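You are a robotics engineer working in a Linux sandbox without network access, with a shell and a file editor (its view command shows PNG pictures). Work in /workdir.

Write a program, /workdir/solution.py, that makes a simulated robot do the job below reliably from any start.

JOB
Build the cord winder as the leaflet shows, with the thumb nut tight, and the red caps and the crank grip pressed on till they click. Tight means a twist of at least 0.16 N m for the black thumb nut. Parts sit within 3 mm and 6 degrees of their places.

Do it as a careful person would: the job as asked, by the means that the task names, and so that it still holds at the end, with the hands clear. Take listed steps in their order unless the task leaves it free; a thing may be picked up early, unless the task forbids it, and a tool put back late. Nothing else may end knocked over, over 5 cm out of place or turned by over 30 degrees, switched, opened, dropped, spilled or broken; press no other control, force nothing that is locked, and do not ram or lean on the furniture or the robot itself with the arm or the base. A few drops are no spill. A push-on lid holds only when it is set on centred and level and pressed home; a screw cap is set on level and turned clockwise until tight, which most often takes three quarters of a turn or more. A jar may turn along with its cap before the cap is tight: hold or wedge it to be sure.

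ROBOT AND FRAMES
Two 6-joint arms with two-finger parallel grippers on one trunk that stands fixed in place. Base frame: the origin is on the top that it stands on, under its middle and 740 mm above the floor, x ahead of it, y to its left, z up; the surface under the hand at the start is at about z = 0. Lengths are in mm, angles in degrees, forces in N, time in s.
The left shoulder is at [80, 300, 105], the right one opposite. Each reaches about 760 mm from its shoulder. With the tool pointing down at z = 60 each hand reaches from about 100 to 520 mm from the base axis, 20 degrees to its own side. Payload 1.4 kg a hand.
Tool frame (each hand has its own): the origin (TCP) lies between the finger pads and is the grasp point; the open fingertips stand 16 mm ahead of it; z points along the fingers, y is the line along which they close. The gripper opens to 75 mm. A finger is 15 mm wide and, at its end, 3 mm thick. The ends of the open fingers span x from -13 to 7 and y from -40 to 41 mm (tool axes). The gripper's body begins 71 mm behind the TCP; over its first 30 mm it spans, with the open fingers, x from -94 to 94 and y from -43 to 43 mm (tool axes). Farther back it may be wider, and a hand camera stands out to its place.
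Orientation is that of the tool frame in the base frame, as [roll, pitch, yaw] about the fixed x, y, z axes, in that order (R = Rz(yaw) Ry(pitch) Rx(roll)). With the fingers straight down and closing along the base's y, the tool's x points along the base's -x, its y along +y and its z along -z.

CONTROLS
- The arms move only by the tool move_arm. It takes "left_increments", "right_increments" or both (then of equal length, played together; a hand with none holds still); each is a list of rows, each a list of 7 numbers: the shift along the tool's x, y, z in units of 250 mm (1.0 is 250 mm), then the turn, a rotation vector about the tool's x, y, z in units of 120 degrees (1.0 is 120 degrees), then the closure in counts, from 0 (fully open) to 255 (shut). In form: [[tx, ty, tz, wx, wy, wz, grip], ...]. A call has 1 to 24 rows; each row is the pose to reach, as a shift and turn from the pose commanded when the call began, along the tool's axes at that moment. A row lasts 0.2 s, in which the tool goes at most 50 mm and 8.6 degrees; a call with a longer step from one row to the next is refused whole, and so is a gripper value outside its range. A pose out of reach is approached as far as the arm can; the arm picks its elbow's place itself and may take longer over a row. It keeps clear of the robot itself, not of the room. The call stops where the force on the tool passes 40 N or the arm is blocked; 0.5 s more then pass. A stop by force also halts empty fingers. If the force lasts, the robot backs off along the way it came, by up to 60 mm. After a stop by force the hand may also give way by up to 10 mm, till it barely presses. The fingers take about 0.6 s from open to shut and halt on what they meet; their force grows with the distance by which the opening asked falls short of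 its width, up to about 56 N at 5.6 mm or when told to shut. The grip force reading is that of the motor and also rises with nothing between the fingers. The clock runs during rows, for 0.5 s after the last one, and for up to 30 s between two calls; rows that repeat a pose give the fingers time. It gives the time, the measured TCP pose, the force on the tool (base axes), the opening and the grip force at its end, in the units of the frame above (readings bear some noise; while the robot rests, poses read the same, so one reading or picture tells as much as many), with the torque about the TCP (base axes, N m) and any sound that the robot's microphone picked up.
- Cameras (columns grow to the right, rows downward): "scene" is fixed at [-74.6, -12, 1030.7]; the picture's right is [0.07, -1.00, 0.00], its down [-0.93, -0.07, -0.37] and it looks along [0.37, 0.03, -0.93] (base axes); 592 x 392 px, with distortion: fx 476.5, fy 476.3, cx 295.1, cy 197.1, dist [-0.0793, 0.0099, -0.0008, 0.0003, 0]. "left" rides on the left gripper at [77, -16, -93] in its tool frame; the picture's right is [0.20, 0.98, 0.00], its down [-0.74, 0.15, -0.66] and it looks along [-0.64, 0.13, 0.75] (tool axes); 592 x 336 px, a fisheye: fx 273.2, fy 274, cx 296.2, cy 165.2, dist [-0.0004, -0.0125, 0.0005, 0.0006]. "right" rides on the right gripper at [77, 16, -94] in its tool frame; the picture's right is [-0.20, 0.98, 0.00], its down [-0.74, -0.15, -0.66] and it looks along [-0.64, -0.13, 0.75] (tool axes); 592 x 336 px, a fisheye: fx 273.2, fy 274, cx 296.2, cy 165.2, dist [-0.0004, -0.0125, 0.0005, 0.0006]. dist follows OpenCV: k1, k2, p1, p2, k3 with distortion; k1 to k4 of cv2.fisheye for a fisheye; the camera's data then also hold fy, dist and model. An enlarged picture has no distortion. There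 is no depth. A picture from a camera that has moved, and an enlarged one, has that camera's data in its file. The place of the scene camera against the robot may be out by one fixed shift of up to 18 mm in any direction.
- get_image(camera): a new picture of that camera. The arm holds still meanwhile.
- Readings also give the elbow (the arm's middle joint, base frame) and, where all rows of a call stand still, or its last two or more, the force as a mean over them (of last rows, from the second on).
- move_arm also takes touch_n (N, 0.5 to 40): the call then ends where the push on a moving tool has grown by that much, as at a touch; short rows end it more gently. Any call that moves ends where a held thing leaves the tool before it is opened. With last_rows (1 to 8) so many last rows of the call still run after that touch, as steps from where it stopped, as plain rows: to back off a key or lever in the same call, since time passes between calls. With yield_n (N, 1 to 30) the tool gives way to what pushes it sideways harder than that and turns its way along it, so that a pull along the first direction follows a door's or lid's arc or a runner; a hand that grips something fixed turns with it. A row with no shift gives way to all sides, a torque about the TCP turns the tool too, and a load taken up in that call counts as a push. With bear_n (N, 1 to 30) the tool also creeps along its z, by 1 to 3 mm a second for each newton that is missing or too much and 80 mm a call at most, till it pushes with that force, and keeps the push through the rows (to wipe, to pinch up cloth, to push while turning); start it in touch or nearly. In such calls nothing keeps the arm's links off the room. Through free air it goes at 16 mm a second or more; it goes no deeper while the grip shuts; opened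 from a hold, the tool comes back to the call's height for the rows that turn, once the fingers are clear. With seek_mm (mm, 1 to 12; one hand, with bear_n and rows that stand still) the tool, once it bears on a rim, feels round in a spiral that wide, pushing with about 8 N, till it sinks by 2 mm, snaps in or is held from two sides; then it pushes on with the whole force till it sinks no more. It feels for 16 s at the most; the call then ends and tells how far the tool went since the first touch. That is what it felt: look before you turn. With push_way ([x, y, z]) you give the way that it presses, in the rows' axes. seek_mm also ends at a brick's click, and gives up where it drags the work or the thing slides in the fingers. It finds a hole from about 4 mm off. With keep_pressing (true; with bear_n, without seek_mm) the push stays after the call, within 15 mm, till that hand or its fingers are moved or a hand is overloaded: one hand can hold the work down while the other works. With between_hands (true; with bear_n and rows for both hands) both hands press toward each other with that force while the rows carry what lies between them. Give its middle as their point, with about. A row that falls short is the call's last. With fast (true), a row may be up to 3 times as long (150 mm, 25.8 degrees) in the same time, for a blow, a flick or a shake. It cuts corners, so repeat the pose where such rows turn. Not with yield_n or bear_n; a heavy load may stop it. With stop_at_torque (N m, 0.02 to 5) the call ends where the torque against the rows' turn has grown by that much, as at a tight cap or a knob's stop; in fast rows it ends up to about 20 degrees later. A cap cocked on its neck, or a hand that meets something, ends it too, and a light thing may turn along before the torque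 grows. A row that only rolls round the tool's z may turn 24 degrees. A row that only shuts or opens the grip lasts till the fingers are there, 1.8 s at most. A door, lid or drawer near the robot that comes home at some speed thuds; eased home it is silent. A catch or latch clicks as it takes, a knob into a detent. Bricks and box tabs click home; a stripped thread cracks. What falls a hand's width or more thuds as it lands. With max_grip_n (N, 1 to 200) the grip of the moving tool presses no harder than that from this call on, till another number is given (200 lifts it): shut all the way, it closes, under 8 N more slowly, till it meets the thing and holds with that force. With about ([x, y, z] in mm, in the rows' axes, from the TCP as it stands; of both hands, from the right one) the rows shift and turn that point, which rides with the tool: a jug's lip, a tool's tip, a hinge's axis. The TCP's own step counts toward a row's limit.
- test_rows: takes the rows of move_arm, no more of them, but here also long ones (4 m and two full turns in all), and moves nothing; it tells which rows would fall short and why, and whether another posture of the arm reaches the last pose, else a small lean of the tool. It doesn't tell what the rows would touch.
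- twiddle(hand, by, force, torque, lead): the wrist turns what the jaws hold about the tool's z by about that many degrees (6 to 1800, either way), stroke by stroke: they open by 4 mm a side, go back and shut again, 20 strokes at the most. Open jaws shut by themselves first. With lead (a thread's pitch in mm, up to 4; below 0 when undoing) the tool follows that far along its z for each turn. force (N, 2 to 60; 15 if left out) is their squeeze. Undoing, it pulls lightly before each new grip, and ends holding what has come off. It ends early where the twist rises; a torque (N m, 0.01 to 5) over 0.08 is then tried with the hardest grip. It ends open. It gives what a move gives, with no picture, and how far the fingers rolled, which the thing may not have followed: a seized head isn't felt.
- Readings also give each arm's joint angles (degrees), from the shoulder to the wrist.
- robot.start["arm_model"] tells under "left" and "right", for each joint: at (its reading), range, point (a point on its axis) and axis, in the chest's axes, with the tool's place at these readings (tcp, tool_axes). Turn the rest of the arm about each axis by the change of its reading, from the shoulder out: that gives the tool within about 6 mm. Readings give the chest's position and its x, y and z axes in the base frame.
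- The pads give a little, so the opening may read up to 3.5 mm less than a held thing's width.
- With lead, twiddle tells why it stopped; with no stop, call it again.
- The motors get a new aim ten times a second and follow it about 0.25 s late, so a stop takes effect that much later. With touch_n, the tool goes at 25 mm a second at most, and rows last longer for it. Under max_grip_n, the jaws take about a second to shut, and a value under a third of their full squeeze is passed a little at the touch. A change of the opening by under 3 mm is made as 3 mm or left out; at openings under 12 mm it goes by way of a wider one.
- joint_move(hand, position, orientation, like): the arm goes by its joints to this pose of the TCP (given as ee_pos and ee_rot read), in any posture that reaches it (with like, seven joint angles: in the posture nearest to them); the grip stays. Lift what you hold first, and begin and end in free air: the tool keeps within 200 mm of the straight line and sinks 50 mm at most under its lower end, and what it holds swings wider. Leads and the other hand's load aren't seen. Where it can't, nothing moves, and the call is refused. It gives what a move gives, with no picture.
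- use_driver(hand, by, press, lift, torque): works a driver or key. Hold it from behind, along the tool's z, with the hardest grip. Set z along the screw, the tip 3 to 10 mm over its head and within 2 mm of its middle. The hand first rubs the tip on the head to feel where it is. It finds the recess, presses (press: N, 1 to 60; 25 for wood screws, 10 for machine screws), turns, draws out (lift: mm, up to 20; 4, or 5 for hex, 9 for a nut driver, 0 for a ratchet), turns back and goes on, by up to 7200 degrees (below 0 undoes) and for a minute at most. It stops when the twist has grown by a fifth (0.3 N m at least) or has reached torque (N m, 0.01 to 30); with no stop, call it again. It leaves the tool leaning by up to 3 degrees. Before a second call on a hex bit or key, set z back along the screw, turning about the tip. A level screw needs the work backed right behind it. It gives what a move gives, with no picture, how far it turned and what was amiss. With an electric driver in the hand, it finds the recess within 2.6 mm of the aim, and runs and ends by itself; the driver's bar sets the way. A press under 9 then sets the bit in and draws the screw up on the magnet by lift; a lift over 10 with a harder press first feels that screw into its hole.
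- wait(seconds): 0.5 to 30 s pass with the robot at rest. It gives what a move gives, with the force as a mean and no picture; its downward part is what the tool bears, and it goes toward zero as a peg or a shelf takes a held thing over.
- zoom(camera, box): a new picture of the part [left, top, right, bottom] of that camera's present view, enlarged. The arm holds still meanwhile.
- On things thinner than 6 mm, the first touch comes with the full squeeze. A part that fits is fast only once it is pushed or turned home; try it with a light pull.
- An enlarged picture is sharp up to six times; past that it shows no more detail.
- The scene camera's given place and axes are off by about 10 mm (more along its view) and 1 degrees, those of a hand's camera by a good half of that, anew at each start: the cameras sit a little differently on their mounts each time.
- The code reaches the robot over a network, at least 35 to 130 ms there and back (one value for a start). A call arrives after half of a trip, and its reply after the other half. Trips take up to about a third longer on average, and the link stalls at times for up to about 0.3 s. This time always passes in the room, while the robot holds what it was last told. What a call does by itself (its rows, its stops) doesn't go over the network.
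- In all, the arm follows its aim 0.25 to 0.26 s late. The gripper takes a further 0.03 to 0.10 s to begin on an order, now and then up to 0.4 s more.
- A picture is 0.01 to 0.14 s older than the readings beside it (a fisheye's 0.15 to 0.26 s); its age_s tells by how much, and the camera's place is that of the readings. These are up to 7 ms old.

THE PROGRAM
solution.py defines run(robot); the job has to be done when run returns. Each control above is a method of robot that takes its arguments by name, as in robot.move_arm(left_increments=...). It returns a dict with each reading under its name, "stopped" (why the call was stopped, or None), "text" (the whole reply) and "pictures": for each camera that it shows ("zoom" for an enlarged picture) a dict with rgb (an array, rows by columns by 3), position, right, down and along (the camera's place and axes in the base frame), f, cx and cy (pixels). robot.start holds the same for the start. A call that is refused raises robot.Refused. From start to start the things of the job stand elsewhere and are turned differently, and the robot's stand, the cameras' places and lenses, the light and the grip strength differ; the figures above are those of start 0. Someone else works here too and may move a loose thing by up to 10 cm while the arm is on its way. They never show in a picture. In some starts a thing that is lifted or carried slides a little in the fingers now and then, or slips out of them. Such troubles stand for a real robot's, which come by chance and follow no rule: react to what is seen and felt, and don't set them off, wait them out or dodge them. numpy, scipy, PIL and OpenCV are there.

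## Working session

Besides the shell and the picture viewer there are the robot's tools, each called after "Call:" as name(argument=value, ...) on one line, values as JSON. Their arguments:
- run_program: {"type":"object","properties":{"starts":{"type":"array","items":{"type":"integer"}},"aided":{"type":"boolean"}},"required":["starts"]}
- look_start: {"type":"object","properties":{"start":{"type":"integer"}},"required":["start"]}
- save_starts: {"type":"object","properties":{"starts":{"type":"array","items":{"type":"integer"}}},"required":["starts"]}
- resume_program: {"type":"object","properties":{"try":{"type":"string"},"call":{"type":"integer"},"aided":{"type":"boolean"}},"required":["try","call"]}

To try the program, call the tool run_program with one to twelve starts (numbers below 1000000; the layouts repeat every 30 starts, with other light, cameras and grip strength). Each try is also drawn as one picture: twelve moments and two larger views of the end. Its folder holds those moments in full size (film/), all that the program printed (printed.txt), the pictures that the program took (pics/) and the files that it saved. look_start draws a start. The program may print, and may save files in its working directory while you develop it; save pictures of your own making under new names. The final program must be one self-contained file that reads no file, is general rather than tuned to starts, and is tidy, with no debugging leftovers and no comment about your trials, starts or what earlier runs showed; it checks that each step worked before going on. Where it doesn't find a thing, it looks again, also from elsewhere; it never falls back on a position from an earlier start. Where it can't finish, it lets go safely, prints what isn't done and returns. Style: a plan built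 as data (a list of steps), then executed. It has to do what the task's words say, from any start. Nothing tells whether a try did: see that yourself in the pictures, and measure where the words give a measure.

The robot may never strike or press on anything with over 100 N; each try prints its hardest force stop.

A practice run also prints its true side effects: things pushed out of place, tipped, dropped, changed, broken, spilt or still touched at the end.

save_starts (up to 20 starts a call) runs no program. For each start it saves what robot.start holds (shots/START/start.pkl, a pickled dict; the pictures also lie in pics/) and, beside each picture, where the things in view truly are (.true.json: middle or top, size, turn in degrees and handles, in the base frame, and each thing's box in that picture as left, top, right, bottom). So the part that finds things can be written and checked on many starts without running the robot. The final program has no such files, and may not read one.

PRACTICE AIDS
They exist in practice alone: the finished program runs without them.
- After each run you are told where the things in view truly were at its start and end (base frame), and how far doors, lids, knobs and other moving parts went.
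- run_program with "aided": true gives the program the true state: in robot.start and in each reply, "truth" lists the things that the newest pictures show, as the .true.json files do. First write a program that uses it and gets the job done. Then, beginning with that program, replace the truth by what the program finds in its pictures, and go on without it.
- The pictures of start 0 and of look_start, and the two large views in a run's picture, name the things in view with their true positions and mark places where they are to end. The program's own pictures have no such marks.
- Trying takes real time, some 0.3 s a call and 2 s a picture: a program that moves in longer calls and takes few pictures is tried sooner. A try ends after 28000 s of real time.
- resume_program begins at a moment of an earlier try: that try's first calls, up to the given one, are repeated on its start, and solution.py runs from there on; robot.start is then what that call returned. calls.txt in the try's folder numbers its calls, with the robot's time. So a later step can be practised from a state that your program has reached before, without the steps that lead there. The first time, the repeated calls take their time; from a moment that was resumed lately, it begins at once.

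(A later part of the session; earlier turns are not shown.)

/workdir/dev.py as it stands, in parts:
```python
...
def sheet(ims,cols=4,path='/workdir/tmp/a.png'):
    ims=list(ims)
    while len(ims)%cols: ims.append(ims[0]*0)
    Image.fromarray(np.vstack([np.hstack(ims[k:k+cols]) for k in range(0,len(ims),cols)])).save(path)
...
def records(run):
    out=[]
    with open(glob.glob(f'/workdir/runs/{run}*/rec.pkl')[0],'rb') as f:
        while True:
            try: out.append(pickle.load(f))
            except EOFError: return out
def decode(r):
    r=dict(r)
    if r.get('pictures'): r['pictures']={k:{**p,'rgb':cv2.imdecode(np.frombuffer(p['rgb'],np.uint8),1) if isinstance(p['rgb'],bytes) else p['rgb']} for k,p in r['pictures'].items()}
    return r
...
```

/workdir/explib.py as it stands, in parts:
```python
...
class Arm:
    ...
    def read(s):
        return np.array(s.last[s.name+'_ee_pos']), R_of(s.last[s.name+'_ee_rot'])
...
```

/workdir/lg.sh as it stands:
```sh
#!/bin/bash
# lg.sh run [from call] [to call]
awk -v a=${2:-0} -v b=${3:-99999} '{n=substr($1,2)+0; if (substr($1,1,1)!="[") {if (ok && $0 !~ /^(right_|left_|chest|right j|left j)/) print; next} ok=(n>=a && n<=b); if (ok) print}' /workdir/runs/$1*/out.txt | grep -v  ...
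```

```bash
cd /workdir && ls runs | tail -8; ls runs/023_start3; ./lg.sh 023_start3 | head -330
```

```text
020_start0
020_start3
021_start0
022_start0
023_start0
023_start1
023_start2
023_start3
calls.txt
film
film.png
fits.pkl
out.txt
pics
printed.txt
rec.pkl
solution.py
state_00.pkl
state_01.pkl
state_02.pkl
state_03.pkl
state_04.pkl
state_05.pkl
state_06.pkl
state_07.pkl
state_08.pkl
state_09.pkl
state_10.pkl
state_11.pkl
state_12.pkl
state_13.pkl
[34 36] left [327.73 -56.97   0.71   0.43   0.4    0.27   1.18   1.39   0.06   0.4   -0.31   0.05  -0.07   0.06   0.01   0.23  -1.12]
[58 63] right [334.29 -65.63  -0.54  -0.99   0.4    0.2   -0.11   2.51  -0.31  -0.1    0.1   -0.07  -0.    -0.08  -0.01  -0.29  -0.98]
[58 63] leaflet 0.8046012657814965 218 113 2
[58 63] state 0 saved at call 58
[58 63] STEP grey roller 1 right [  73.9  -175.25] tilt 20 bearings 11 28 rating 0.0
[61 74] sight grey roller [-0.85  2.09  1.47] merit 0.58 q 0.65
[63 76] sight grey roller [-1.02 -0.17  1.91] merit 0.72 q 0.68
[66 80] closed 32.7 [ 0.47 -1.46  0.53]
[68 81] held q 0.75 (13, 4) change [-0.59 -1.71  0.45] [ 0.33 -0.73 -0.12] at [ 5.57 -0.19 27.6 ] lean 0.6 w 32.7
[70 84] held q 0.79 (0, 0.5) change [ 0.62 -0.02 -0.35] [-0.31  1.88  0.11] at [ 6.18 -0.21 27.25] lean 2.0 w 32.7
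[70 84] fixture q 0.74 n 277 [0.03 1.79 1.17] [ 0.09 -0.43  0.19]
[72 86] held q 0.78 (0, 0.5) change [-0.02  0.14 -0.16] [-0.16 -0.27  0.09] at [ 6.16 -0.08 27.09] lean 0.4 w 32.7
[72 86] fixture q 0.77 n 352 [ 0.69 -0.61 -0.52] [-0.04  0.25 -0.03]
[72 86] miss [-1.8  0.3] gap 5.4
[74 88] held q 0.79 (0, 0.5) change [-0.   -0.   -0.02] [0.02 0.02 0.01] at [ 6.16 -0.08 27.07] lean 0.2 w 32.7
[74 88] fixture q 0.75 n 350 [ 0.25 -0.22 -0.25] [-0.    0.11 -0.09]
[74 88] miss [-1.85  0.11] gap 5.4
[76 90] held q 0.78 (0, 0.5) change [-0.01  0.01  0.03] [0.04 0.   0.  ] at [ 6.15 -0.07 27.1 ] lean 0.6 w 32.7
[76 90] fixture q 0.76 n 348 [ 0.11 -0.87 -0.04] [ 0.05  0.01 -0.06]
[76 90] miss [0.55 0.06] gap 5.1
[77 92] PLUNGE grey roller 1 86.2 [-0.36 -1.01 -9.28] F [-1.7, -0.3, 0.5]  
[78 94] lowered to seat-1.0: +0.5 [0.29 0.03] F [3.1, 1.4, 2.6] w 32.7 
[82 99] fixture q 0.73 n 569 [-0.1   0.29  0.26] [ 0.02 -0.1  -0.06]
[82 99] SEATED grey roller 1 q 0.75 [-0.1  -0.05  0.1 ] [-0.06 -0.03  0.23]
[82 99] state 1 saved at call 82
[82 99] STEP grey roller 2 right [ 247.31 -199.39] tilt 20 bearings 4 12 rating -0.2
[85 103] sight grey roller [-3.88  1.11  3.3 ] merit 0.57 q 0.70
[87 105] sight grey roller [-0.44  1.9   3.51] merit 0.62 q 0.68
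[90 109] closed 32.7 [-0.91 -0.03  0.46]
[92 110] held q 0.78 (13, 4) change [ 0.15  0.02 -0.06] [-0.09 -0.86 -0.08] at [ 5.02 -0.04 27.45] lean 0.9 w 32.7
[94 115] held q 0.80 (0, 0.5) change [ 0.61 -0.03 -0.31] [-0.09  1.92  0.04] at [ 5.63 -0.07 27.14] lean 2.3 w 32.7
[94 115] fixture q 0.82 n 302 [0.75 0.27 0.5 ] [-0.09 -0.2   0.14]
[96 116] held q 0.75 (0, 0.5) change [-0.03  0.09 -0.16] [-0.26 -0.25  0.02] at [ 5.6   0.02 26.99] lean 0.3 w 32.7
[96 116] fixture q 0.88 n 347 [ 0.31 -0.02  0.25] [0.09 0.19 0.  ]
[96 116] miss [-0.97  0.22] gap 4.1
[98 118] held q 0.74 (0, 0.5) change [-0.02 -0.01 -0.02] [ 0.13  0.02 -0.13] at [ 5.59  0.02 26.96] lean 0.1 w 32.7
[98 118] fixture q 0.88 n 353 [ 0.01  0.06 -0.  ] [-0.    0.07 -0.04]
[98 118] miss [-0.25  0.31] gap 4.2
[99 121] PLUNGE grey roller 2 86.2 [-0.87 -0.73 -9.02] F [0.1, -0.6, 0.4]  
[100 123] lowered to seat-1.0: -0.4 [-0.01 -0.58] F [2.9, 1.4, 2.3] w 32.7 
[104 128] fixture q 0.75 n 765 [-0.26 -0.59 -0.59] [-0.03 -0.46 -0.15]
[104 128] SEATED grey roller 2 q 0.80 [-0.36  0.08  0.25] [ 0.    0.09 -0.55]
[104 128] state 2 saved at call 104
[104 128] STEP red cap 1 right [ 117.75 -111.32] tilt 20 bearings 18 28 rating 0.0
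[107 132] sight red cap [2.29 1.   1.55] merit 0.90 q 0.90
[109 133] sight red cap [-0.41 -0.79  1.97] merit 0.86 q 0.84
[113 138] closed 16.8 [0.26 1.08 0.28]
[115 140] held q 0.85 (13, 4) change [-0.41  0.81 -0.4 ] [ 0.19  0.39 -0.07] at [ 3.56 -0.1  19.83] lean 0.6 w 16.8
[117 142] held q 0.83 (0, 0.5) change [-0.41 -0.02  0.82] [-0.11 -0.33  0.05] at [ 3.15 -0.12 20.65] lean 0.5 w 16.8
[117 142] fixture q 0.78 n 406 [-0.47  1.18  0.27] [ 0.01 -0.36  0.1 ]
[119 144] held q 0.88 (0, 0.5) change [ 0.16 -0.02 -0.48] [-0.04 -0.25  0.03] at [ 3.31 -0.15 20.17] lean 0.4 w 16.8
[119 144] fixture q 0.59 n 652 [ 0.01 -0.05 -0.12] [ 0.05  0.19 -0.05]
[119 144] miss [-0.7   0.34] gap 5.3
[121 146] held q 0.88 (0, 0.5) change [-0.05  0.02 -0.03] [ 0.09 -0.32 -0.02] at [ 3.26 -0.13 20.14] lean 1.0 w 16.8
[121 146] fixture q 0.61 n 651 [ 0.3  -0.22  0.42] [ 0.01 -0.08  0.  ]
[121 146] miss [0.38 0.61] gap 5.2
[122 148] PLUNGE red cap 1 86.2 [ 1.34 -0.01 -8.02] F [-2.6, -0.8, -1.2]  
[123 149] lowered to seat-5.0: +0.6 [1.86 0.5 ] F [2.7, 1.8, 3.6] w 16.8 
[124 151] lowered to seat-13.0: -0.3 [1.75 0.34] F [-0.9, -0.2, 9.1] w 16.8 
[125 152] lowered to seat-20.0: -1.4 [1.69 0.14] F [0.2, 0.7, 13.2] w 16.8 snap
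[129 156] fixture q 0.60 n 604 [ 0.36 -0.34  0.14] [0.03 0.11 0.02]
[129 156] SEATED red cap 1 q 0.89 [-0.23 -0.1   0.31] [ 0.19 -0.81  0.33]
[129 156] state 3 saved at call 129
[129 156] STEP red cap 2 right [ 192.82 -277.39] tilt 20 bearings -5 32 rating 0.0
[132 161] sight red cap [-2.09  1.09  2.53] merit 0.91 q 0.87
[134 163] sight red cap [-0.4   0.53  3.06] merit 0.91 q 0.79
[136 165] closed 16.8 [-0.21 -0.7   0.92]
[138 167] held q 0.85 (13, 4) change [-0.19 -0.88  0.03] [ 0.26  0.53 -0.09] at [ 3.36 -0.16 21.1 ] lean 1.5 w 16.8
[140 172] held q 0.85 (0, 0.5) change [ 0.38 -0.21 -0.13] [-0.19  0.64  0.08] at [ 3.74 -0.37 20.97] lean 1.0 w 16.8
[140 172] fixture q 0.74 n 465 [ 0.24  1.22 -0.43] [ 0.09 -0.33  0.21]
[142 174] held q 0.84 (0, 0.5) change [-0.28  0.24 -0.02] [ 0.01 -0.59  0.02] at [ 3.46 -0.13 20.95] lean 0.5 w 16.8
[142 174] fixture q 0.60 n 629 [ 0.27 -0.44  0.21] [-0.02  0.02 -0.08]
[142 174] miss [-1.32  0.2 ] gap 6.3
[144 176] held q 0.82 (0, 0.5) change [ 0.11 -0.03 -0.04] [ 0.14  0.51 -0.03] at [ 3.57 -0.16 20.91] lean 0.4 w 16.8
[144 176] fixture q 0.60 n 640 [ 0.63 -0.66 -0.21] [ 0.07  0.07 -0.08]
[144 176] miss [-0.42  0.21] gap 6.3
[145 178] PLUNGE red cap 2 86.2 [-0.42 -0.17 -8.  ] F [-0.9, -0.8, 2.0]  
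[146 179] lowered to seat-5.0: +1.4 [ 0.32 -0.01] F [1.8, 1.4, 4.7] w 16.8 
[147 181] lowered to seat-13.0: +0.4 [0.34 0.37] F [-1.0, -1.4, 12.0] w 16.8 
[148 182] lowered to seat-20.0: -0.5 [0.09 0.25] F [-3.5, -0.8, 14.1] w 16.8 snap
[152 186] fixture q 0.58 n 754 [-0.8   0.57  0.65] [-0.09  0.29 -0.17]
[152 186] SEATED red cap 2 q 0.85 [-0.53 -0.38  0.53] [ 0.34 -0.77 -0.96]
[152 186] state 4 saved at call 152
[152 186] STEP lower white ring right [126.05  24.12] tilt 20 bearings 34 47 rating 0.0
[155 190] sight white ring [-0.15  0.86  1.24] merit 0.42 q 0.73
[157 192] sight white ring [ 0.42 -0.84  1.39] merit 0.25 q 0.68
[159 194] closed 28.1 [ 1.14  0.8  -0.13]
[161 196] held q 0.72 (13, 4) change [ 0.43  0.21 -0.48] [-0.04 -0.4   0.04] at [ 4.65  0.2  17.64] lean 0.7 w 28.1
[163 200] held q 0.84 (0, 0.5) change [ 0.51 -0.14 -0.45] [ 0.12  1.44 -0.08] at [ 5.16  0.06 17.19] lean 1.6 w 28.1
[163 200] fixture q 0.79 n 188 [-1.18  1.21  0.3 ] [ 0.23 -0.17 -0.02]
[165 202] held q 0.60 (13, 4) change [ 0.76  0.27 -1.17] [-0.24  0.28  0.05] at [ 5.92  0.33 16.02] lean 0.9 w 28.1
[165 202] fixture q 0.86 n 288 [-0.9   0.08  0.86] [-0.06  0.06  0.12]
[165 202] miss [-1.29 -0.98] gap 3.9
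[167 204] held q 0.63 (0, 0.5) change [ 0.21  0.03 -0.3 ] [-0.04  0.12 -0.01] at [ 6.13  0.36 15.72] lean 0.8 w 28.1
[167 204] fixture q 0.86 n 287 [ 0.6  -0.66 -0.63] [ 0.03  0.08 -0.1 ]
[167 204] miss [-0.64 -0.53] gap 4.6
[168 206] PLUNGE lower white ring 140.8 [ 0.08 -0.43 -6.84] F [0.1, 0.1, 1.6]  
[170 207] held q 0.54 (0, 0.5) change [ 0.03 -0.   -0.02] [-0.03  0.35 -0.01] at [ 6.16  0.36 15.71] lean 1.0 w 28.1
[170 207] fixture q 0.82 n 287 [-0.25  0.06  1.15] [-0.   -0.06  0.08]
[170 207] miss [-0.78 -0.9 ] gap 2.2
[171 209] PLUNGE lower white ring 126.7 [-1.32 -1.96 -9.29] F [-2.2, -2.7, -0.8]  
[172 212] lowered to seat+51.9: +50.8 [-1.55 -1.76] F [1.3, 2.3, 0.7] w 28.1 
[176 218] fixture q 0.79 n 448 [ 0.98  0.71 -1.33] [-0.09  0.1  -0.11]
[176 218] SEATED lower white ring q 0.89 [-0.36 -0.19  0.95] [ 0.33 -0.27 -0.17]
[176 218] state 5 saved at call 176
[177 218] STEP orange disc left [-28.9  291.62] tilt 20 bearings -30 -49 rating -0.1
[181 225] sight orange disc [ 1.91 -0.83  1.67] merit 0.63 q 0.66
[183 227] sight orange disc [ 2.87 -0.84  0.87] merit 0.29 q 0.46
[185 230] closed 29.0 [-0.63 -0.3  -0.7 ]
[187 231] held q 0.75 (13, 4) change [ 2.19 -0.46 -1.09] [-0.04  0.38  0.34] at [ 7.87  0.17 27.04] lean 1.4 w 29.0
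[189 236] held q 0.75 (0, 0.5) change [ 0.06 -0.07 -0.14] [-0.06  0.1   0.13] at [ 7.93  0.1  26.9 ] lean 1.0 w 29.0
[189 236] fixture q 0.77 n 72 [-1.34  0.41 -0.63] [-0.61 -0.59 -0.11]
[191 238] held q 0.75 (0, 0.5) change [-0.02  0.   -0.02] [ 0.03 -0.03 -0.02] at [ 7.91  0.1  26.88] lean 1.1 w 29.0
[191 238] fixture q 0.80 n 98 [-0.34 -0.74  1.33] [ 0.03 -0.14  0.04]
[191 238] miss [-2.19 -1.16] gap -1.1
[193 239] held q 0.77 (0, 0.5) change [0.   0.04 0.02] [-0.03  0.    0.01] at [ 7.92  0.15 26.9 ] lean 0.6 w 29.0
[193 239] fixture q 0.79 n 89 [ 0.27  0.43 -0.21] [ 0.03 -0.01  0.07]
[193 239] miss [-0.46  0.35] gap 4.7
[194 242] PLUNGE orange disc 140.8 [ -1.14   1.   -11.66] F [2.0, -1.1, 0.2]  
[196 243] held q 0.73 (0, 0.5) change [-0.   0.  -0.1] [ 0.01 -0.    0.01] at [ 7.92  0.15 26.8 ] lean 0.9 w 29.0
[196 243] fixture q 0.80 n 117 [-0.08 -0.23  0.1 ] [ 0.04 -0.21  0.03]
[196 243] miss [-0.32  0.19] gap 0.7
[197 245] PLUNGE orange disc 126.7 [ 0.1   0.42 -9.2 ] F [-3.3, 3.1, -4.3]  
[198 249] lowered to seat+31.4: +30.6 [-0.13 -0.58] F [3.7, -3.3, -0.9] w 29.0 
[202 254] fixture q 0.73 n 547 [ 0.55 -0.13  0.07] [0.49 0.85 0.03] reel q 0.78 [ 0. -0.  0.] [-0.01  0.    0.28]
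[202 254] SEATED orange disc q 0.81 [ 0.24 -0.16  0.38] [ 0.22  0.48 -0.11]
[202 254] state 6 saved at call 202
[202 254] STEP blue peg 1 left [ 22.79 166.83] tilt 20 bearings -34 -72 rating -0.5
[205 258] sight blue peg [-1.67 -0.18  1.55] merit 0.81 q 0.81
[207 260] sight blue peg [-0.06 -0.32  1.49] merit 0.70 q 0.73
[211 264] closed 18.8 [ 1.11 -0.46  0.79]
[213 266] held q 0.90 (0, 0.5) change [-0.38  0.43 -0.32] [ 0.07  0.82 -0.11] at [12.48  0.19 41.71] lean 0.8 w 18.8
[215 269] held q 0.91 (0, 0.5) change [-0.39 -0.12  0.68] [ 0.08 -0.22 -0.04] at [12.09  0.08 42.39] lean 0.5 w 18.8
[215 269] fixture q 0.78 n 496 [-0.98 -2.35  1.4 ] [ 0.14 -0.26 -0.58] reel q 0.74 [ 0.06 -0.01  0.  ] [-0.12 -0.    0.06]
[217 271] held q 0.90 (0, 0.5) change [ 0.24  0.15 -0.36] [-0.08  0.33  0.03] at [12.33  0.23 42.03] lean 0.3 w 18.8
[217 271] fixture q 0.68 n 551 [-0.1   0.94  0.47] [0.19 0.1  0.36] reel q 0.68 [ 0.13 -0.11  0.07] [ 0.07  0.26 -0.3 ]
[217 271] miss [-0.6   0.43] gap 4.3
[218 273] PLUNGE blue peg 1 23.5 [-0.58  0.39 -6.88] F [-1.9, 2.0, 0.3]  
[219 274] lowered to seat-1.0: -1.2 [ 0.58 -0.46] F [3.2, -2.3, 0.8] w 18.8 
[223 278] fixture q 0.58 n 674 [ 0.02 -0.3  -0.59] [-0.41 -0.44  0.28] reel q 0.74 [-0.13  0.28  0.66] [0.13 0.01 0.91]
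[223 278] SEATED blue peg 1 q 0.91 [ 0.01 -0.04 -0.03] [-0.04 -0.    0.83]
[223 278] state 7 saved at call 223
[223 278] STEP blue peg 2 left [104.67 376.66] tilt 20 bearings 3 -44 rating 0.0
[226 283] sight blue peg [-0.66 -0.81  2.26] merit 0.82 q 0.88
[228 285] sight blue peg [ 0.05 -0.3   2.68] merit 0.73 q 0.84
[232 290] closed 18.8 [ 0.15 -1.34  1.51]
[234 291] held q 0.96 (0, 0.5) change [-0.5  -1.18  0.39] [0.07 0.46 0.07] at [11.46  0.15 43.51] lean 0.8 w 18.8
[236 296] held q 0.86 (0, 0.5) change [-0.07 -0.08  0.21] [ 0.01 -0.25 -0.  ] at [11.39  0.07 43.72] lean 0.2 w 18.8
[236 296] fixture q 0.73 n 557 [-0.68 -1.37  1.26] [0.32 0.09 0.03] reel q 0.78 [-0.02 -0.2  -0.22] [-0.26  0.08 -0.01]
[238 298] held q 0.81 (0, 0.5) change [ 0.3   0.01 -0.9 ] [-0.03 -0.8   0.07] at [11.69  0.08 42.82] lean 0.9 w 18.8
[238 298] fixture q 0.72 n 551 [-0.06 -0.09  0.26] [0.02 0.2  0.04] reel q 0.72 [-0.04 -0.03 -0.01] [-0.    0.09 -0.05]
[238 298] miss [-0.89 -0.02] gap 7.8
[240 300] held q 0.84 (0, 0.5) change [ 0.06  0.01 -0.22] [-0.01 -0.31  0.05] at [11.75  0.09 42.61] lean 1.5 w 18.8
[240 300] fixture q 0.72 n 562 [0.35 0.27 0.26] [-0.05 -0.14  0.09] reel q 0.71 [-0.04 -0.04 -0.03] [ 0.02  0.03 -0.03]
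[240 300] miss [-0.94 -0.  ] gap 8.0
[242 302] held q 0.82 (0, 0.5) change [ 0.04 -0.01 -0.12] [-0.02 -0.21  0.07] at [11.8   0.08 42.49] lean 2.0 w 18.8
[242 302] fixture q 0.76 n 574 [ 0.24 -0.61  0.16] [-0.14 -0.16  0.01] reel q 0.75 [-0.03 -0.04 -0.02] [ 0.01  0.03 -0.01]
[242 302] miss [-0.41  0.01] gap 8.3
[243 304] PLUNGE blue peg 2 23.5 [-1.38  1.28 -8.44] F [-1.5, 2.3, -1.8]  
[244 305] lowered to seat-1.0: +0.2 [0.17 0.63] F [3.3, -3.4, 1.5] w 18.8 
[248 309] fixture q 0.68 n 763 [-0.26  1.13 -0.05] [ 0.1  -0.08  0.93] reel q 0.77 [-0.09 -0.01 -0.07] [-0.01 -0.14 -0.09]
[248 309] SEATED blue peg 2 q 0.92 [-0.24  0.19  0.23] [-0.25 -0.3  -0.9 ]
[248 309] state 8 saved at call 248
[248 309] STEP blue peg 3 left [115.61 319.22] tilt 20 bearings -6 -52 rating 0.0
[251 314] sight blue peg [-1.19 -1.26  2.06] merit 0.84 q 0.83
[253 316] sight blue peg [ 1.18 -1.17  0.83] merit 0.71 q 0.66
[255 318] closed 18.8 [0.18 0.33 0.46]
[257 320] held q 0.95 (0, 1) change [ 0.48  0.57 -1.94] [ 0.04  0.54 -0.09] at [12.18  0.21 40.16] lean 0.9 w 18.8
[259 326] held q 0.91 (0, 0.5) change [ 0.15 -0.12 -0.04] [-0.03 -0.44 -0.  ] at [12.34  0.09 40.12] lean 0.1 w 18.8
[259 326] fixture q 0.59 n 538 [ 0.38 -1.25  0.5 ] [ 0.05 -0.01  0.13] reel q 0.86 [-0.21  0.21  0.44] [-0.02  0.21  0.98]
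[261 328] held q 0.91 (0, 0.5) change [-0.04 -0.01 -0.25] [ 0.04 -0.24 -0.06] at [12.29  0.08 39.87] lean 0.0 w 18.8
[261 328] fixture q 0.64 n 808 [-0.58 -0.84 -0.15] [ 0.14 -0.02 -0.11] reel q 0.85 [ 0.   -0.01  0.03] [-0.07 -0.02 -0.02]
[261 328] miss [-0.65 -0.87] gap 4.0
[263 330] held q 0.87 (0, 0.5) change [ 0.01 -0.01 -0.08] [-0.01 -0.2  -0.02] at [12.3   0.07 39.79] lean 0.4 w 18.8
[263 330] fixture q 0.65 n 798 [-0.14 -0.26  0.14] [-0.    0.03  0.01] reel q 0.84 [-0.01 -0.01  0.03] [-0.06 -0.01 -0.02]
[263 330] miss [-0.38 -1.11] gap 4.3
[265 332] held q 0.87 (0, 0.5) change [-0.01  0.02  0.02] [-0.    0.03 -0.03] at [12.29  0.09 39.81] lean 0.4 w 18.8
[265 332] fixture q 0.65 n 796 [ 0.01  0.23 -0.08] [0.15 0.02 0.04] reel q 0.81 [-0.01 -0.    0.04] [-0.06 -0.    0.02]
[265 332] miss [-0.    0.13] gap 4.3
[266 335] PLUNGE blue peg 3 23.5 [ 0.2   0.01 -7.52] F [-0.9, 1.6, 1.3]  
[267 336] lowered to seat-1.0: +3.7 [ 1.01 -0.55] F [1.9, -1.6, 2.4] w 18.8 
[268 337] lowered to seat-6.0: +2.3 [ 0.98 -1.01] F [0.0, 0.3, 7.6] w 18.8 
[272 341] fixture q 0.73 n 951 [0.7  0.68 0.26] [-0.05 -0.13  0.09] reel q 0.80 [-0.01 -0.    0.02] [-0.02 -0.03  0.03]
[272 341] SEATED blue peg 3 q 0.91 [-0.24  0.23  0.23] [-0.29 -0.31 -0.71]
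[272 341] state 9 saved at call 272
[272 341] STEP blue peg 4 left [118.59 198.69] tilt 20 bearings -13 -46 rating -0.1
[275 346] sight blue peg [-0.94  0.66  2.23] merit 0.86 q 0.80
[277 348] sight blue peg [0.68 0.69 2.55] merit 0.77 q 0.80
[279 351] closed 18.8 [-0.01 -1.08 -0.07]
[281 353] held q 0.93 (0, 0.5) change [-0.37 -0.8   0.33] [0.1  0.58 0.04] at [11.16  0.27 41.93] lean 1.3 w 18.8
[284 360] held q 0.92 (0, 0.5) change [-0.32 -0.4   0.63] [ 0.26 -0.17 -0.09] at [10.83 -0.12 42.56] lean 0.5 w 18.8
[284 360] fixture q 0.68 n 664 [-0.75 -1.49  0.94] [ 0.09  0.09 -0.07] reel q 0.77 [-0.05 -0.03  0.05] [-0.07  0.03  0.21]
[286 362] held q 0.94 (0, 0.5) change [ 0.18  0.18 -0.32] [-0.04  0.31  0.08] at [11.01  0.05 42.24] lean 0.4 w 18.8
[286 362] fixture q 0.66 n 752 [0.93 0.1  0.22] [-0.13 -0.03  0.29] reel q 0.82 [-0.01 -0.09 -0.01] [ 0.12 -0.02 -0.11]
[286 362] miss [-2.34  1.06] gap 5.5
[288 364] held q 0.89 (0, 0.5) change [ 0.02  0.04 -0.07] [ 0.02 -0.11  0.06] at [11.03  0.1  42.18] lean 0.2 w 18.8
[288 364] fixture q 0.59 n 770 [0.17 0.08 0.08] [-0.12 -0.07  0.02] reel q 0.83 [-0.05  0.03  0.02] [0.08 0.02 0.01]
[288 364] miss [-0.17  1.4 ] gap 6.0
[290 366] held q 0.91 (0, 0.5) change [-0.03  0.    0.04] [0.02 0.09 0.05] at [11.01  0.1  42.22] lean 0.3 w 18.8
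[290 366] fixture q 0.59 n 775 [0.66 0.38 0.12] [-0.08 -0.01  0.05] reel q 0.82 [-0.05  0.01  0.02] [ 0.09  0.   -0.  ]
[290 366] miss [-0.72  0.85] gap 6.0
[292 368] held q 0.93 (0, 0.5) change [ 0.03 -0.07 -0.  ] [0.03 0.02 0.04] at [11.04  0.03 42.22] lean 0.4 w 18.8
[292 368] fixture q 0.62 n 777 [ 0.24  0.18 -0.01] [-0.12  0.06  0.13] reel q 0.83 [-0.04 -0.05  0.03] [ 0.11 -0.02 -0.06]
[292 368] miss [-0.51 -0.03] gap 6.6
[293 370] PLUNGE blue peg 4 23.5 [-0.46  0.4  -6.02] F [0.1, -0.6, 1.1]  
[294 371] lowered to seat-1.0: -0.1 [-0.07  0.37] F [1.3, -3.8, 0.3] w 18.8 
[298 375] fixture q 0.55 n 890 [-0.59  0.95 -0.35] [-0.19 -0.23 -0.31] reel q 0.73 [ 0.06 -0.32  0.33] [ 0.14  0.27 -1.11]
[298 375] SEATED blue peg 4 q 0.88 [ 0.41 -0.4  -0.34] [-0.62 -0.62  0.64]
[298 375] state 10 saved at call 298
[298 375] STEP blue peg 5 left [135.09 243.19] tilt 20 bearings -26 -73 rating -0.2
[301 381] sight blue peg [-1.9  -0.79  2.25] merit 0.84 q 0.78
[303 383] sight blue peg [ 0.73 -2.73  0.13] merit 0.62 q 0.57
[306 387] closed 18.8 [ 1.81 -0.3   1.44]
[308 388] held q 0.62 (13, 4) change [-1.03  1.   -2.51] [-1.13 -5.94  0.27] at [12.6   0.32 39.93] lean 6.0 w 18.8
[310 394] held q 0.78 (0, 0.5) change [ 1.25 -0.47 -2.03] [ 0.77  2.56 -0.26] at [13.85 -0.15 37.9 ] lean 3.2 w 18.8
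[310 394] fixture q 0.72 n 555 [-1.48 -0.65  1.74] [-0.08  0.05 -0.18] reel q 0.81 [-0.24  0.02  0.22] [ 0.05 -0.12 -0.03]
[312 396] held q 0.83 (0, 0.5) change [-0.05  0.12  0.19] [ 0.1   0.77 -0.13] at [13.8  -0.03 38.09] lean 1.2 w 18.8
[312 396] fixture q 0.55 n 868 [ 0.09 -0.54  0.49] [-0.15  0.02  0.13] reel q 0.73 [ 0.06 -0.21  0.04] [ 0.22 -0.04 -0.18]
[312 396] miss [-0.47 -0.81] gap 2.5
[314 398] held q 0.83 (0, 0.5) change [ 0.   -0.02 -0.01] [-0.03 -0.01 -0.1 ] at [13.8  -0.05 38.09] lean 1.0 w 18.8
[314 398] fixture q 0.63 n 864 [ 0.21  0.5  -0.12] [-0.15  0.07  0.05] reel q 0.69 [-0.   -0.18  0.03] [ 0.17 -0.06 -0.03]
[314 398] miss [-0.13 -0.15] gap 2.8
[315 401] PLUNGE blue peg 5 23.5 [-0.51  0.41 -5.62] F [-0.7, 1.8, -0.5]  
[316 402] lowered to seat-1.0: +0.8 [0.85 0.77] F [3.1, -2.3, 2.1] w 18.8 
[320 406] fixture q 0.64 n 1079 [ 0.07  0.68 -0.72] [-0.22 -0.03  0.03] reel q 0.70 [0.16 0.   0.46] [ 0.25  0.06 -0.46]
[320 406] SEATED blue peg 5 q 0.77 [-0.09  0.06  0.32] [-1.1  -0.15 -0.19]
[320 406] state 11 saved at call 320
[320 406] STEP blue peg 6 left [156.94 204.18] tilt 20 bearings -20 -47 rating 0.0
[323 411] sight blue peg [ 2.37 -1.79  1.88] merit 0.87 q 0.88
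[325 413] sight blue peg [ 1.11 -0.21  0.79] merit 0.70 q 0.64
[329 417] closed 18.8 [ 0.46 -0.35  1.85]
[331 419] held q 0.94 (0, 0.5) change [ 0.49  0.21 -1.8 ] [-0.08  1.37  0.07] at [12.97  0.48 41.48] lean 1.7 w 19.1
[333 423] held q 0.84 (0, 0.5) change [-0.14 -0.78  0.55] [ 0.84  0.17 -0.34] at [12.83 -0.3  42.03] lean 1.1 w 18.8
[333 423] fixture q 0.70 n 660 [-0.63 -1.19  2.09] [-0.03 -0.18  0.03] reel q 0.69 [-0.07 -0.01  0.17] [-0.01  0.07  0.12]
[335 425] held q 0.88 (0, 0.5) change [-0.06  0.25  0.1 ] [-0.05  0.59  0.  ] at [12.77 -0.05 42.12] lean 0.4 w 18.8
[335 425] fixture q 0.66 n 694 [-0.01 -0.16 -0.58] [ 0.02 -0.1  -0.04] reel q 0.66 [ 0.05  0.01 -0.02] [-0.03  0.11 -0.08]
[335 425] miss [ 1.24 -1.72] gap 8.1
[337 427] held q 0.86 (0, 0.5) change [-0.01 -0.02 -0.  ] [ 0.04  0.02 -0.05] at [12.76 -0.07 42.12] lean 0.8 w 18.8
[337 427] fixture q 0.67 n 698 [-0.02 -0.19 -0.18] [0.05 0.03 0.11] reel q 0.67 [ 0.06 -0.03 -0.06] [-0.05  0.08 -0.02]
[337 427] miss [-0.54 -0.87] gap 9.3
[339 429] held q 0.84 (0, 0.5) change [ 0.06 -0.05  0.04] [ 0.05  0.17 -0.03] at [12.82 -0.13 42.16] lean 0.6 w 18.8
[339 429] fixture q 0.67 n 728 [-0.12  0.28  0.17] [-0.05 -0.05  0.  ] reel q 0.59 [-0.02 -0.01 -0.01] [-0.01  0.08 -0.02]
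[339 429] miss [ 1.29 -0.82] gap 12.3
[341 431] held q 0.89 (0, 0.5) change [0.04 0.02 0.02] [-0.01  0.2  -0.01] at [12.86 -0.1  42.18] lean 0.6 w 18.8
[341 431] fixture q 0.69 n 727 [-0.27 -0.16  0.22] [ 0.02 -0.04 -0.09] reel q 0.65 [-0.01 -0.02 -0.  ] [-0.02  0.08 -0.02]
[341 431] miss [2.3  0.28] gap 14.0
[343 433] held q 0.87 (0, 0.5) change [-0.05 -0.01  0.07] [ 0.01  0.   -0.03] at [12.81 -0.11 42.26] lean 0.4 w 18.8
[343 433] fixture q 0.70 n 722 [ 0.07  0.58 -0.08] [ 0.05 -0.15  0.12] reel q 0.64 [-0.03 -0.03  0.05] [0.   0.07 0.05]
[343 433] miss [2.85 1.02] gap 17.0
[345 435] held q 0.89 (0, 0.5) change [ 0.06 -0.03 -0.07] [ 0.01  0.03 -0.02] at [12.87 -0.14 42.19] lean 0.9 w 18.8
[345 435] fixture q 0.68 n 727 [0.4  0.05 0.28] [-0.01 -0.17 -0.13] reel q 0.62 [-0.06 -0.01  0.07] [0.  0.1 0. ]
[345 435] miss [0.41 0.94] gap 16.9
[346 438] PLUNGE blue peg 6 23.5 [-0.33 -1.29 -3.86] F [-0.4, 1.3, 2.0] BLOCKED 
[348 440] held q 0.89 (0, 0.5) change [-0.    0.06 -0.08] [-0.05 -0.06  0.  ] at [12.86 -0.08 42.11] lean 0.2 w 18.8
[348 440] fixture q 0.68 n 688 [ 0.01 -0.54 -0.09] [ 0.06 -0.04 -0.24] reel q 0.64 [-0.22  0.04  0.19] [-0.02  0.03 -0.02]
[348 440] miss [-0.08 -0.68] gap 4.3
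[349 442] PLUNGE blue peg 6 23.5 [ 0.79  0.46 -6.55] F [-2.1, 3.0, -1.1]  
[350 443] lowered to seat-1.0: -0.3 [ 1.72 -0.84] F [2.0, -2.8, 0.1] w 18.8 
[354 447] fixture q 0.48 n 662 [-0.42  1.34  0.44] [0.16 0.57 0.76] reel q 0.60 [-0.14 -0.32 -0.5 ] [-0.16 -0.28  0.63]
[354 447] SEATED blue peg 6 q 0.67 [0.05 0.02 0.05] [-0.38 -0.16 -0.29]
[354 447] state 12 saved at call 354
[355 447] STEP yellow disc right [ -67.48 -254.01] tilt 20 bearings 33 47 rating -0.7
[359 456] sight yellow disc [0.52 0.81 0.66] merit 0.88 q 0.88
[361 457] sight yellow disc [-0.37 -0.28  0.9 ] merit 0.85 q 0.86
[363 460] closed 28.7 [-0.59  0.32 -0.17]
[365 462] held q 0.88 (0, 0.5) change [ 0.26  0.57 -0.11] [-0.    0.22 -0.06] at [ 5.89 -0.08 27.53] lean 0.9 w 28.7
[367 467] held q 0.84 (0, 0.5) change [-0.01  0.01  0.06] [ 0.02  0.   -0.04] at [ 5.88 -0.08 27.59] lean 0.5 w 28.7
[367 467] fixture q 0.90 n 113 [-1.45  0.66  0.74] [ 0.36 -0.13  0.39] reel q 0.89 [-0.  0.  0.] [0.   0.   0.11]
[369 469] held q 0.83 (0, 0.5) change [-0.03  0.03 -0.  ] [-0.01 -0.02  0.01] at [ 5.85 -0.04 27.59] lean 1.2 w 28.7
[369 469] fixture q 0.85 n 96 [-0.43  0.17  0.45] [0.11 0.09 0.01] reel q 0.88 [-0.  0.  0.] [0.   0.   0.16]
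[369 469] miss [-0.36 -0.89] gap -0.9
[370 471] PLUNGE yellow disc 140.8 [ -0.18  -1.88 -10.94] F [-1.7, -2.9, -2.8]  
[372 472] held q 0.83 (0, 0.5) change [-0.03 -0.01 -0.05] [ 0.   -0.04 -0.  ] at [ 5.83 -0.05 27.54] lean 0.8 w 28.7
[372 472] fixture q 0.89 n 77 [-0.24 -0.09  0.6 ] [ 0.11 -0.05 -0.12] reel q 0.91 [-0.  0. -0.] [0.   0.   0.04]
[372 472] miss [-1.41 -0.46] gap -0.6
[374 474] held q 0.83 (0, 0.5) change [ 0.   -0.    0.01] [-0.  0.  0.] at [ 5.83 -0.05 27.55] lean 0.8 w 28.7
[374 474] fixture q 0.88 n 85 [-0.31 -0.12 -0.07] [-0.01 -0.11  0.02] reel q 0.88 [-0.  0. -0.] [0.   0.   0.11]
[374 474] miss [-1.36 -0.15] gap 3.7
[376 476] held q 0.84 (0, 0.5) change [ 0. -0. -0.] [-0.    0.   -0.02] at [ 5.83 -0.05 27.55] lean 0.6 w 28.7
[376 476] fixture q 0.88 n 91 [ 0.04  0.38 -0.32] [-0.04 -0.14 -0.04] reel q 0.91 [-0.  0. -0.] [0.   0.   0.05]
[376 476] miss [-0.08 -0.28] gap 4.3
[377 479] PLUNGE yellow disc 126.7 [ 0.16 -0.57 -9.85] F [-4.2, -4.9, -5.1]  
[378 481] lowered to seat-1.0: -0.3 [ 0.1  -0.61] F [2.8, 2.1, 0.3] w 28.7 
[382 486] fixture q 0.78 n 359 [ 0.32  0.97 -1.27] [-0.51  0.35  0.07] reel q 0.84 [-0. -0. -0.] [-0.    0.   -0.05]
[382 486] SEATED yellow disc q 0.85 [0.01 0.01 0.02] [-0.01  0.04  0.04]
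[382 486] state 13 saved at call 382
[382 486] STEP upper white ring left [173.07 102.9 ] tilt 20 bearings -30 -49 rating 0.0
[386 495] Traceback (most recent call last):
  File "solution.py", line 1666, in run
    else: _run(REC)
          ~~~~^^^^^
  File "solution.py", line 1600, in run
    fit_part(arms, table, step)
    ~~~~~~~~^^^^^^^^^^^^^^^^^^^
  File "solution.py", line 1653, in fit_part
    return _fit_part(arms, table, step)
  File "solution.py", line 1573, in fit_part
    pick(grasp, table)
    ~~~~^^^^^^^^^^^^^^
  File "solution.py", line 1360, in pick
    foot = sight_loose(arm, table, part, 20)
  File "solution.py", line 1316, in sight_loose
    raise Trouble(f"the {part.kind.name} isn't where it was")
<run_path>.Trouble: the white ring isn't where it was

[386 495] real time 485.17996168136597
```

```bash
cd /workdir && cat dev.py show.py t7.py t5.py
```

```text
import glob,pickle,json,sys,time,os
for _f in sorted(glob.glob('/workdir/src/*.py')): exec(compile(open(_f).read(),_f,'exec'))
from PIL import Image
np.set_printoptions(precision=2,suppress=True,linewidth=200)
def draw(v,o=None,m=None,size=None):
    im=np.clip(v.image,0,255).astype(np.uint8).copy()
    if o is not None:
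        for k,u in enumerate(o.pixels): cv2.circle(im,tuple(np.round(u*16).astype(int)),14,(255,0,255) if m is None or m[k] else (0,255,255),-1,cv2.LINE_AA,4)
    im=im[::-1,::-1].copy()
    return im if size is None else cv2.resize(im,(size,size),interpolation=cv2.INTER_AREA)
def drawfit(F,shots,size=None):
    out=[];k=0
    for (v,_,_),o in zip(shots,F.outlines): out.append(draw(v,o,F.matched[k:k+len(o.pixels)],size)); k+=len(o.pixels)
    return out
def sheet(ims,cols=4,path='/workdir/tmp/a.png'):
    ims=list(ims)
    while len(ims)%cols: ims.append(ims[0]*0)
    Image.fromarray(np.vstack([np.hstack(ims[k:k+cols]) for k in range(0,len(ims),cols)])).save(path)
class Fake:
    def __init__(s,start): s.start=pickle.load(open(f'/workdir/shots/{start}/start.pkl','rb')); s.queue=[]
    def move_arm(s,**k): return s.queue[0]['read']
    def zoom(s,**k): return {'pictures':{'zoom':s.queue.pop(0)['pic']}}
def records(run):
    out=[]
    with open(glob.glob(f'/workdir/runs/{run}*/rec.pkl')[0],'rb') as f:
        while True:
            try: out.append(pickle.load(f))
            except EOFError: return out
def decode(r):
    r=dict(r)
    if r.get('pictures'): r['pictures']={k:{**p,'rgb':cv2.imdecode(np.frombuffer(p['rgb'],np.uint8),1) if isinstance(p['rgb'],bytes) else p['rgb']} for k,p in r['pictures'].items()}
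    return r
class End(BaseException): pass
class Replay:
    class Refused(Exception): pass
    def __init__(s,run,stop=None): s.rec=records(run); s.start=s.rec[0][2]; s.n=0; s.t=0; s.stop=stop or len(s.rec)-1; s.truth=None
    def __getattr__(s,name):
        def call(**kw):
            if s.n>=s.stop: raise End()
            s.n+=1; nm,k,r=s.rec[s.n]
            if nm!=name: print('replay diverges at',s.n,nm,name); raise End()
            s.t=r.get('t',s.t); return decode(r)
        return call
def dbg(*a): print(*a)
def loadviews(s,D=[]):
    if not D: D.append(pickle.load(open('/workdir/tmp/views.pkl','rb')))
    return [View(pic,cam,fingers(tool,0)+[Body(PALM,tool)],grey) for n,q,pic,cam,tool,grey in D[0][s]['views']]
# show.py run first last [size] [cols]: the pictures of calls first..last with the last fits drawn in
exec(open('/workdir/dev.py').read())
run=sys.argv[1]; a,b=int(sys.argv[2]),int(sys.argv[3]); size=int(sys.argv[4]) if len(sys.argv)>4 else 300; cols=int(sys.argv[5]) if len(sys.argv)>5 else 1800//size
R=records(run); d=glob.glob(f'/workdir/runs/{run}*')[0]; F={}
n0=int(open(d+'/out.txt').readline()[1:].split()[0]) if not os.path.exists(d+'/state_00.pkl') or open(d+'/out.txt').readline().count('state') else 0
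with open(d+'/fits.pkl','rb') as f:
    while True:
        try: n,px,m=pickle.load(f); F.setdefault(n,[]).append((px,m))
        except EOFError: break
ims=[]
for n,(name,kw,r) in enumerate(R):
    n+=n0
    if a<=n<=b and name in('zoom','get_image'):
        im=list(decode(r)['pictures'].values())[0]['rgb'].copy()
        if not os.environ.get('RAW'):
          for px,m in F.get(n,[])[-2:]:
            for u,k in zip(px,m): cv2.circle(im,tuple(np.round(u*16).astype(int)),16,(255,0,255) if k else (0,255,255),-1,cv2.LINE_AA,4)
        im=cv2.resize(im[::-1,::-1],(size,size),interpolation=cv2.INTER_AREA); cv2.putText(im,str(n),(4,16),0,.5,(255,255,0),1,cv2.LINE_AA); ims.append(im)
sheet(ims,min(cols,len(ims)))
exec(open('dev.py').read())
R=records('015'); S=pickle.load(open('runs/014_start0/state_14.pkl','rb'))
class F: pass
f=F(); d=S['arms'][1]
f.start={**d['reply'],'pictures':{'right':{**d['lens'],'rgb':np.full(d['lens']['rgb'],128,np.uint8)}}}
a=Arm(f,'right'); a.set_mount(d['mount']); a.set_calibration(d['calibration']); a.grey=d['grey']
V=[]
for n in (4,6):
    a.reply=R[n-1][2]; tool=a.tool
    V.append(View(decode(R[n][2])['pictures']['zoom'],tool@a.mount,fingers(tool,a.opening),a.grey))
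for rt in (16.2,16.4,16.5,16.6,16.8):
  for rh in (4.2,4.3,4.5):
    sol=[Solid(lathe([(rt-2,16),(rt,18)]),'black',rim=18),hole(rh,18)]
    out=[]
    for v in V:
        b=Body(sol,shift(118,-53,0)); 
        F_=Fit([(v,[b],[])],np.array([118,-53,18.]),[5,5,0.3,.5,.5,.01],(),(25,18,12,8,5,4,3,2.5,2))
        o=F_.outlines[0]
        out+=[F_.matched[o.solid==0].mean(),F_.matched[o.solid==1].mean(),*carry(F_.move,(118,-53,18))]
    print(rt,rh,np.array(out))
exec(open('dev.py').read())
def truth(s):
    return [(t['name'],np.array(t['centre'][:2]),t['yaw']) for t in json.load(open(f'shots/{s}/pics/000_scene.true.json'))['things']]
verbose=len(sys.argv)>1
if not verbose: dbg=lambda *a:None
for s in ([int(a) for a in sys.argv[1:]] or range(10)):
    V=loadviews(s); T=Table(); T.plate=Body(PLATE,np.eye(4)); t0=time.time()
    T.leaflet=find_leaflet(V,T); t1=time.time()
    for kind in KINDS: T.parts+=find_parts(V,kind,T.bodies(),kind.count)
    L=[]; _d=dbg; dbg=lambda *a:L.append((a[0][:5],a[-1],a[-2]));[find_parts(V,k,T.bodies(),1) for k in KINDS]; dbg=_d; print('   false',[(a[0],a[2]) for a in sorted(L,key=lambda a:-a[1])[:3]],'true',[(p.kind.name[:5],p.info) for p in sorted(T.parts,key=lambda p:p.merit)[:2]])
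    t2=time.time(); tr=truth(s)
    A=[];B=[]
    for p in T.parts:
        c=[t for t in tr if t[0]==p.kind.name]
        if not c: continue
        t=min(c,key=lambda t:np.linalg.norm(t[1]-p.pose[:2,3]-(338,-60)))
        if np.linalg.norm(t[1]-p.pose[:2,3]-(338,-60))<35: A.append(p.pose[:2,3]);B.append(t[1])
    A=np.array(A);B=np.array(B); r=least_squares(lambda x:((1+x[3]/100)*A@spin(2,x[2])[:2,:2].T+x[:2]-B).ravel(),[338,-60,0,0],loss='soft_l1')
    e=np.linalg.norm(r.fun.reshape(-1,2),axis=1)
    print(s,len(T.parts),len(A),'t %.1f %.1f'%(t1-t0,t2-t1),T.leaflet.pose[:2,3],r.x,'err',e.max().round(1),e.mean().round(1),'merit',np.sort([p.merit for p in T.parts])[:3],'yaw',[(round(heading(p.pose[:2,0])),t[2]+90) for p,t in zip(T.parts[:2],tr)])
    if verbose:
        sheet([draw(v,Outline(v,T.parts+[Body([Solid(LEAFLET[0].points,'white')],T.leaflet.pose)],v.hand+[T.plate]),size=400) for v in V[7:11]+V[-4:]],4)
```

View /workdir/start0/pics/000_scene.png

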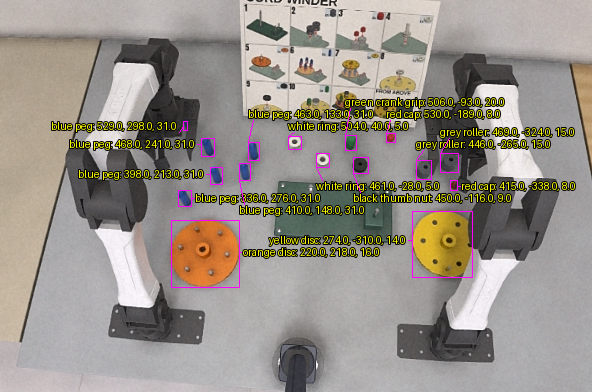

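```bash
cd /workdir && for s in 0 1 2; do ./lg.sh 023_start$s | grep -v '^ ' | tail -6; done; cat > tmp/m.py <<'E'
exec(open('/workdir/dev.py').read())
ims=[]
for s in (0,1,3):
    R=records(f'023_start{s}')
    z=[r for r in R if r[0]=='zoom'][-2:]
    if s==3: z=[R[155],R[157],z[-1]]
    for r in z: ims.append(cv2.resize(decode(r[2])['pictures']['zoom']['rgb'][::-1,::-1],(400,400),interpolation=cv2.INTER_AREA))
sheet(ims,4)
E
python3 tmp/m.py
```

```text
[160 183] STEP lower white ring right [127.41  32.78] tilt 20 bearings 34 47 rating 0.0
[163 186] sight white ring [-0.91  0.18  0.91] merit 0.45 q 0.76
[165 188] Traceback (most recent call last):
<run_path>.Trouble: the white ring isn't where it was

[165 188] real time 185.53072786331177
[163 188] STEP lower white ring left [118.63  98.69] tilt 20 bearings -53 -47 rating -0.3
[167 196] sight white ring [ 0.54 -1.01  1.17] merit 0.47 q 0.72
[169 198] Traceback (most recent call last):
<run_path>.Trouble: the white ring isn't where it was

[169 198] real time 190.97561025619507
[139 158] STEP red cap 2 right [ 246.82 -176.69] tilt 34 bearings 8 33 rating -1.4
[142 162] sight red cap [-40.94 -12.3    2.85] merit 0.92 q 0.86
[142 162] Traceback (most recent call last):
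<run_path>.Trouble: the red cap has been moved

[142 162] real time 160.47019791603088
```

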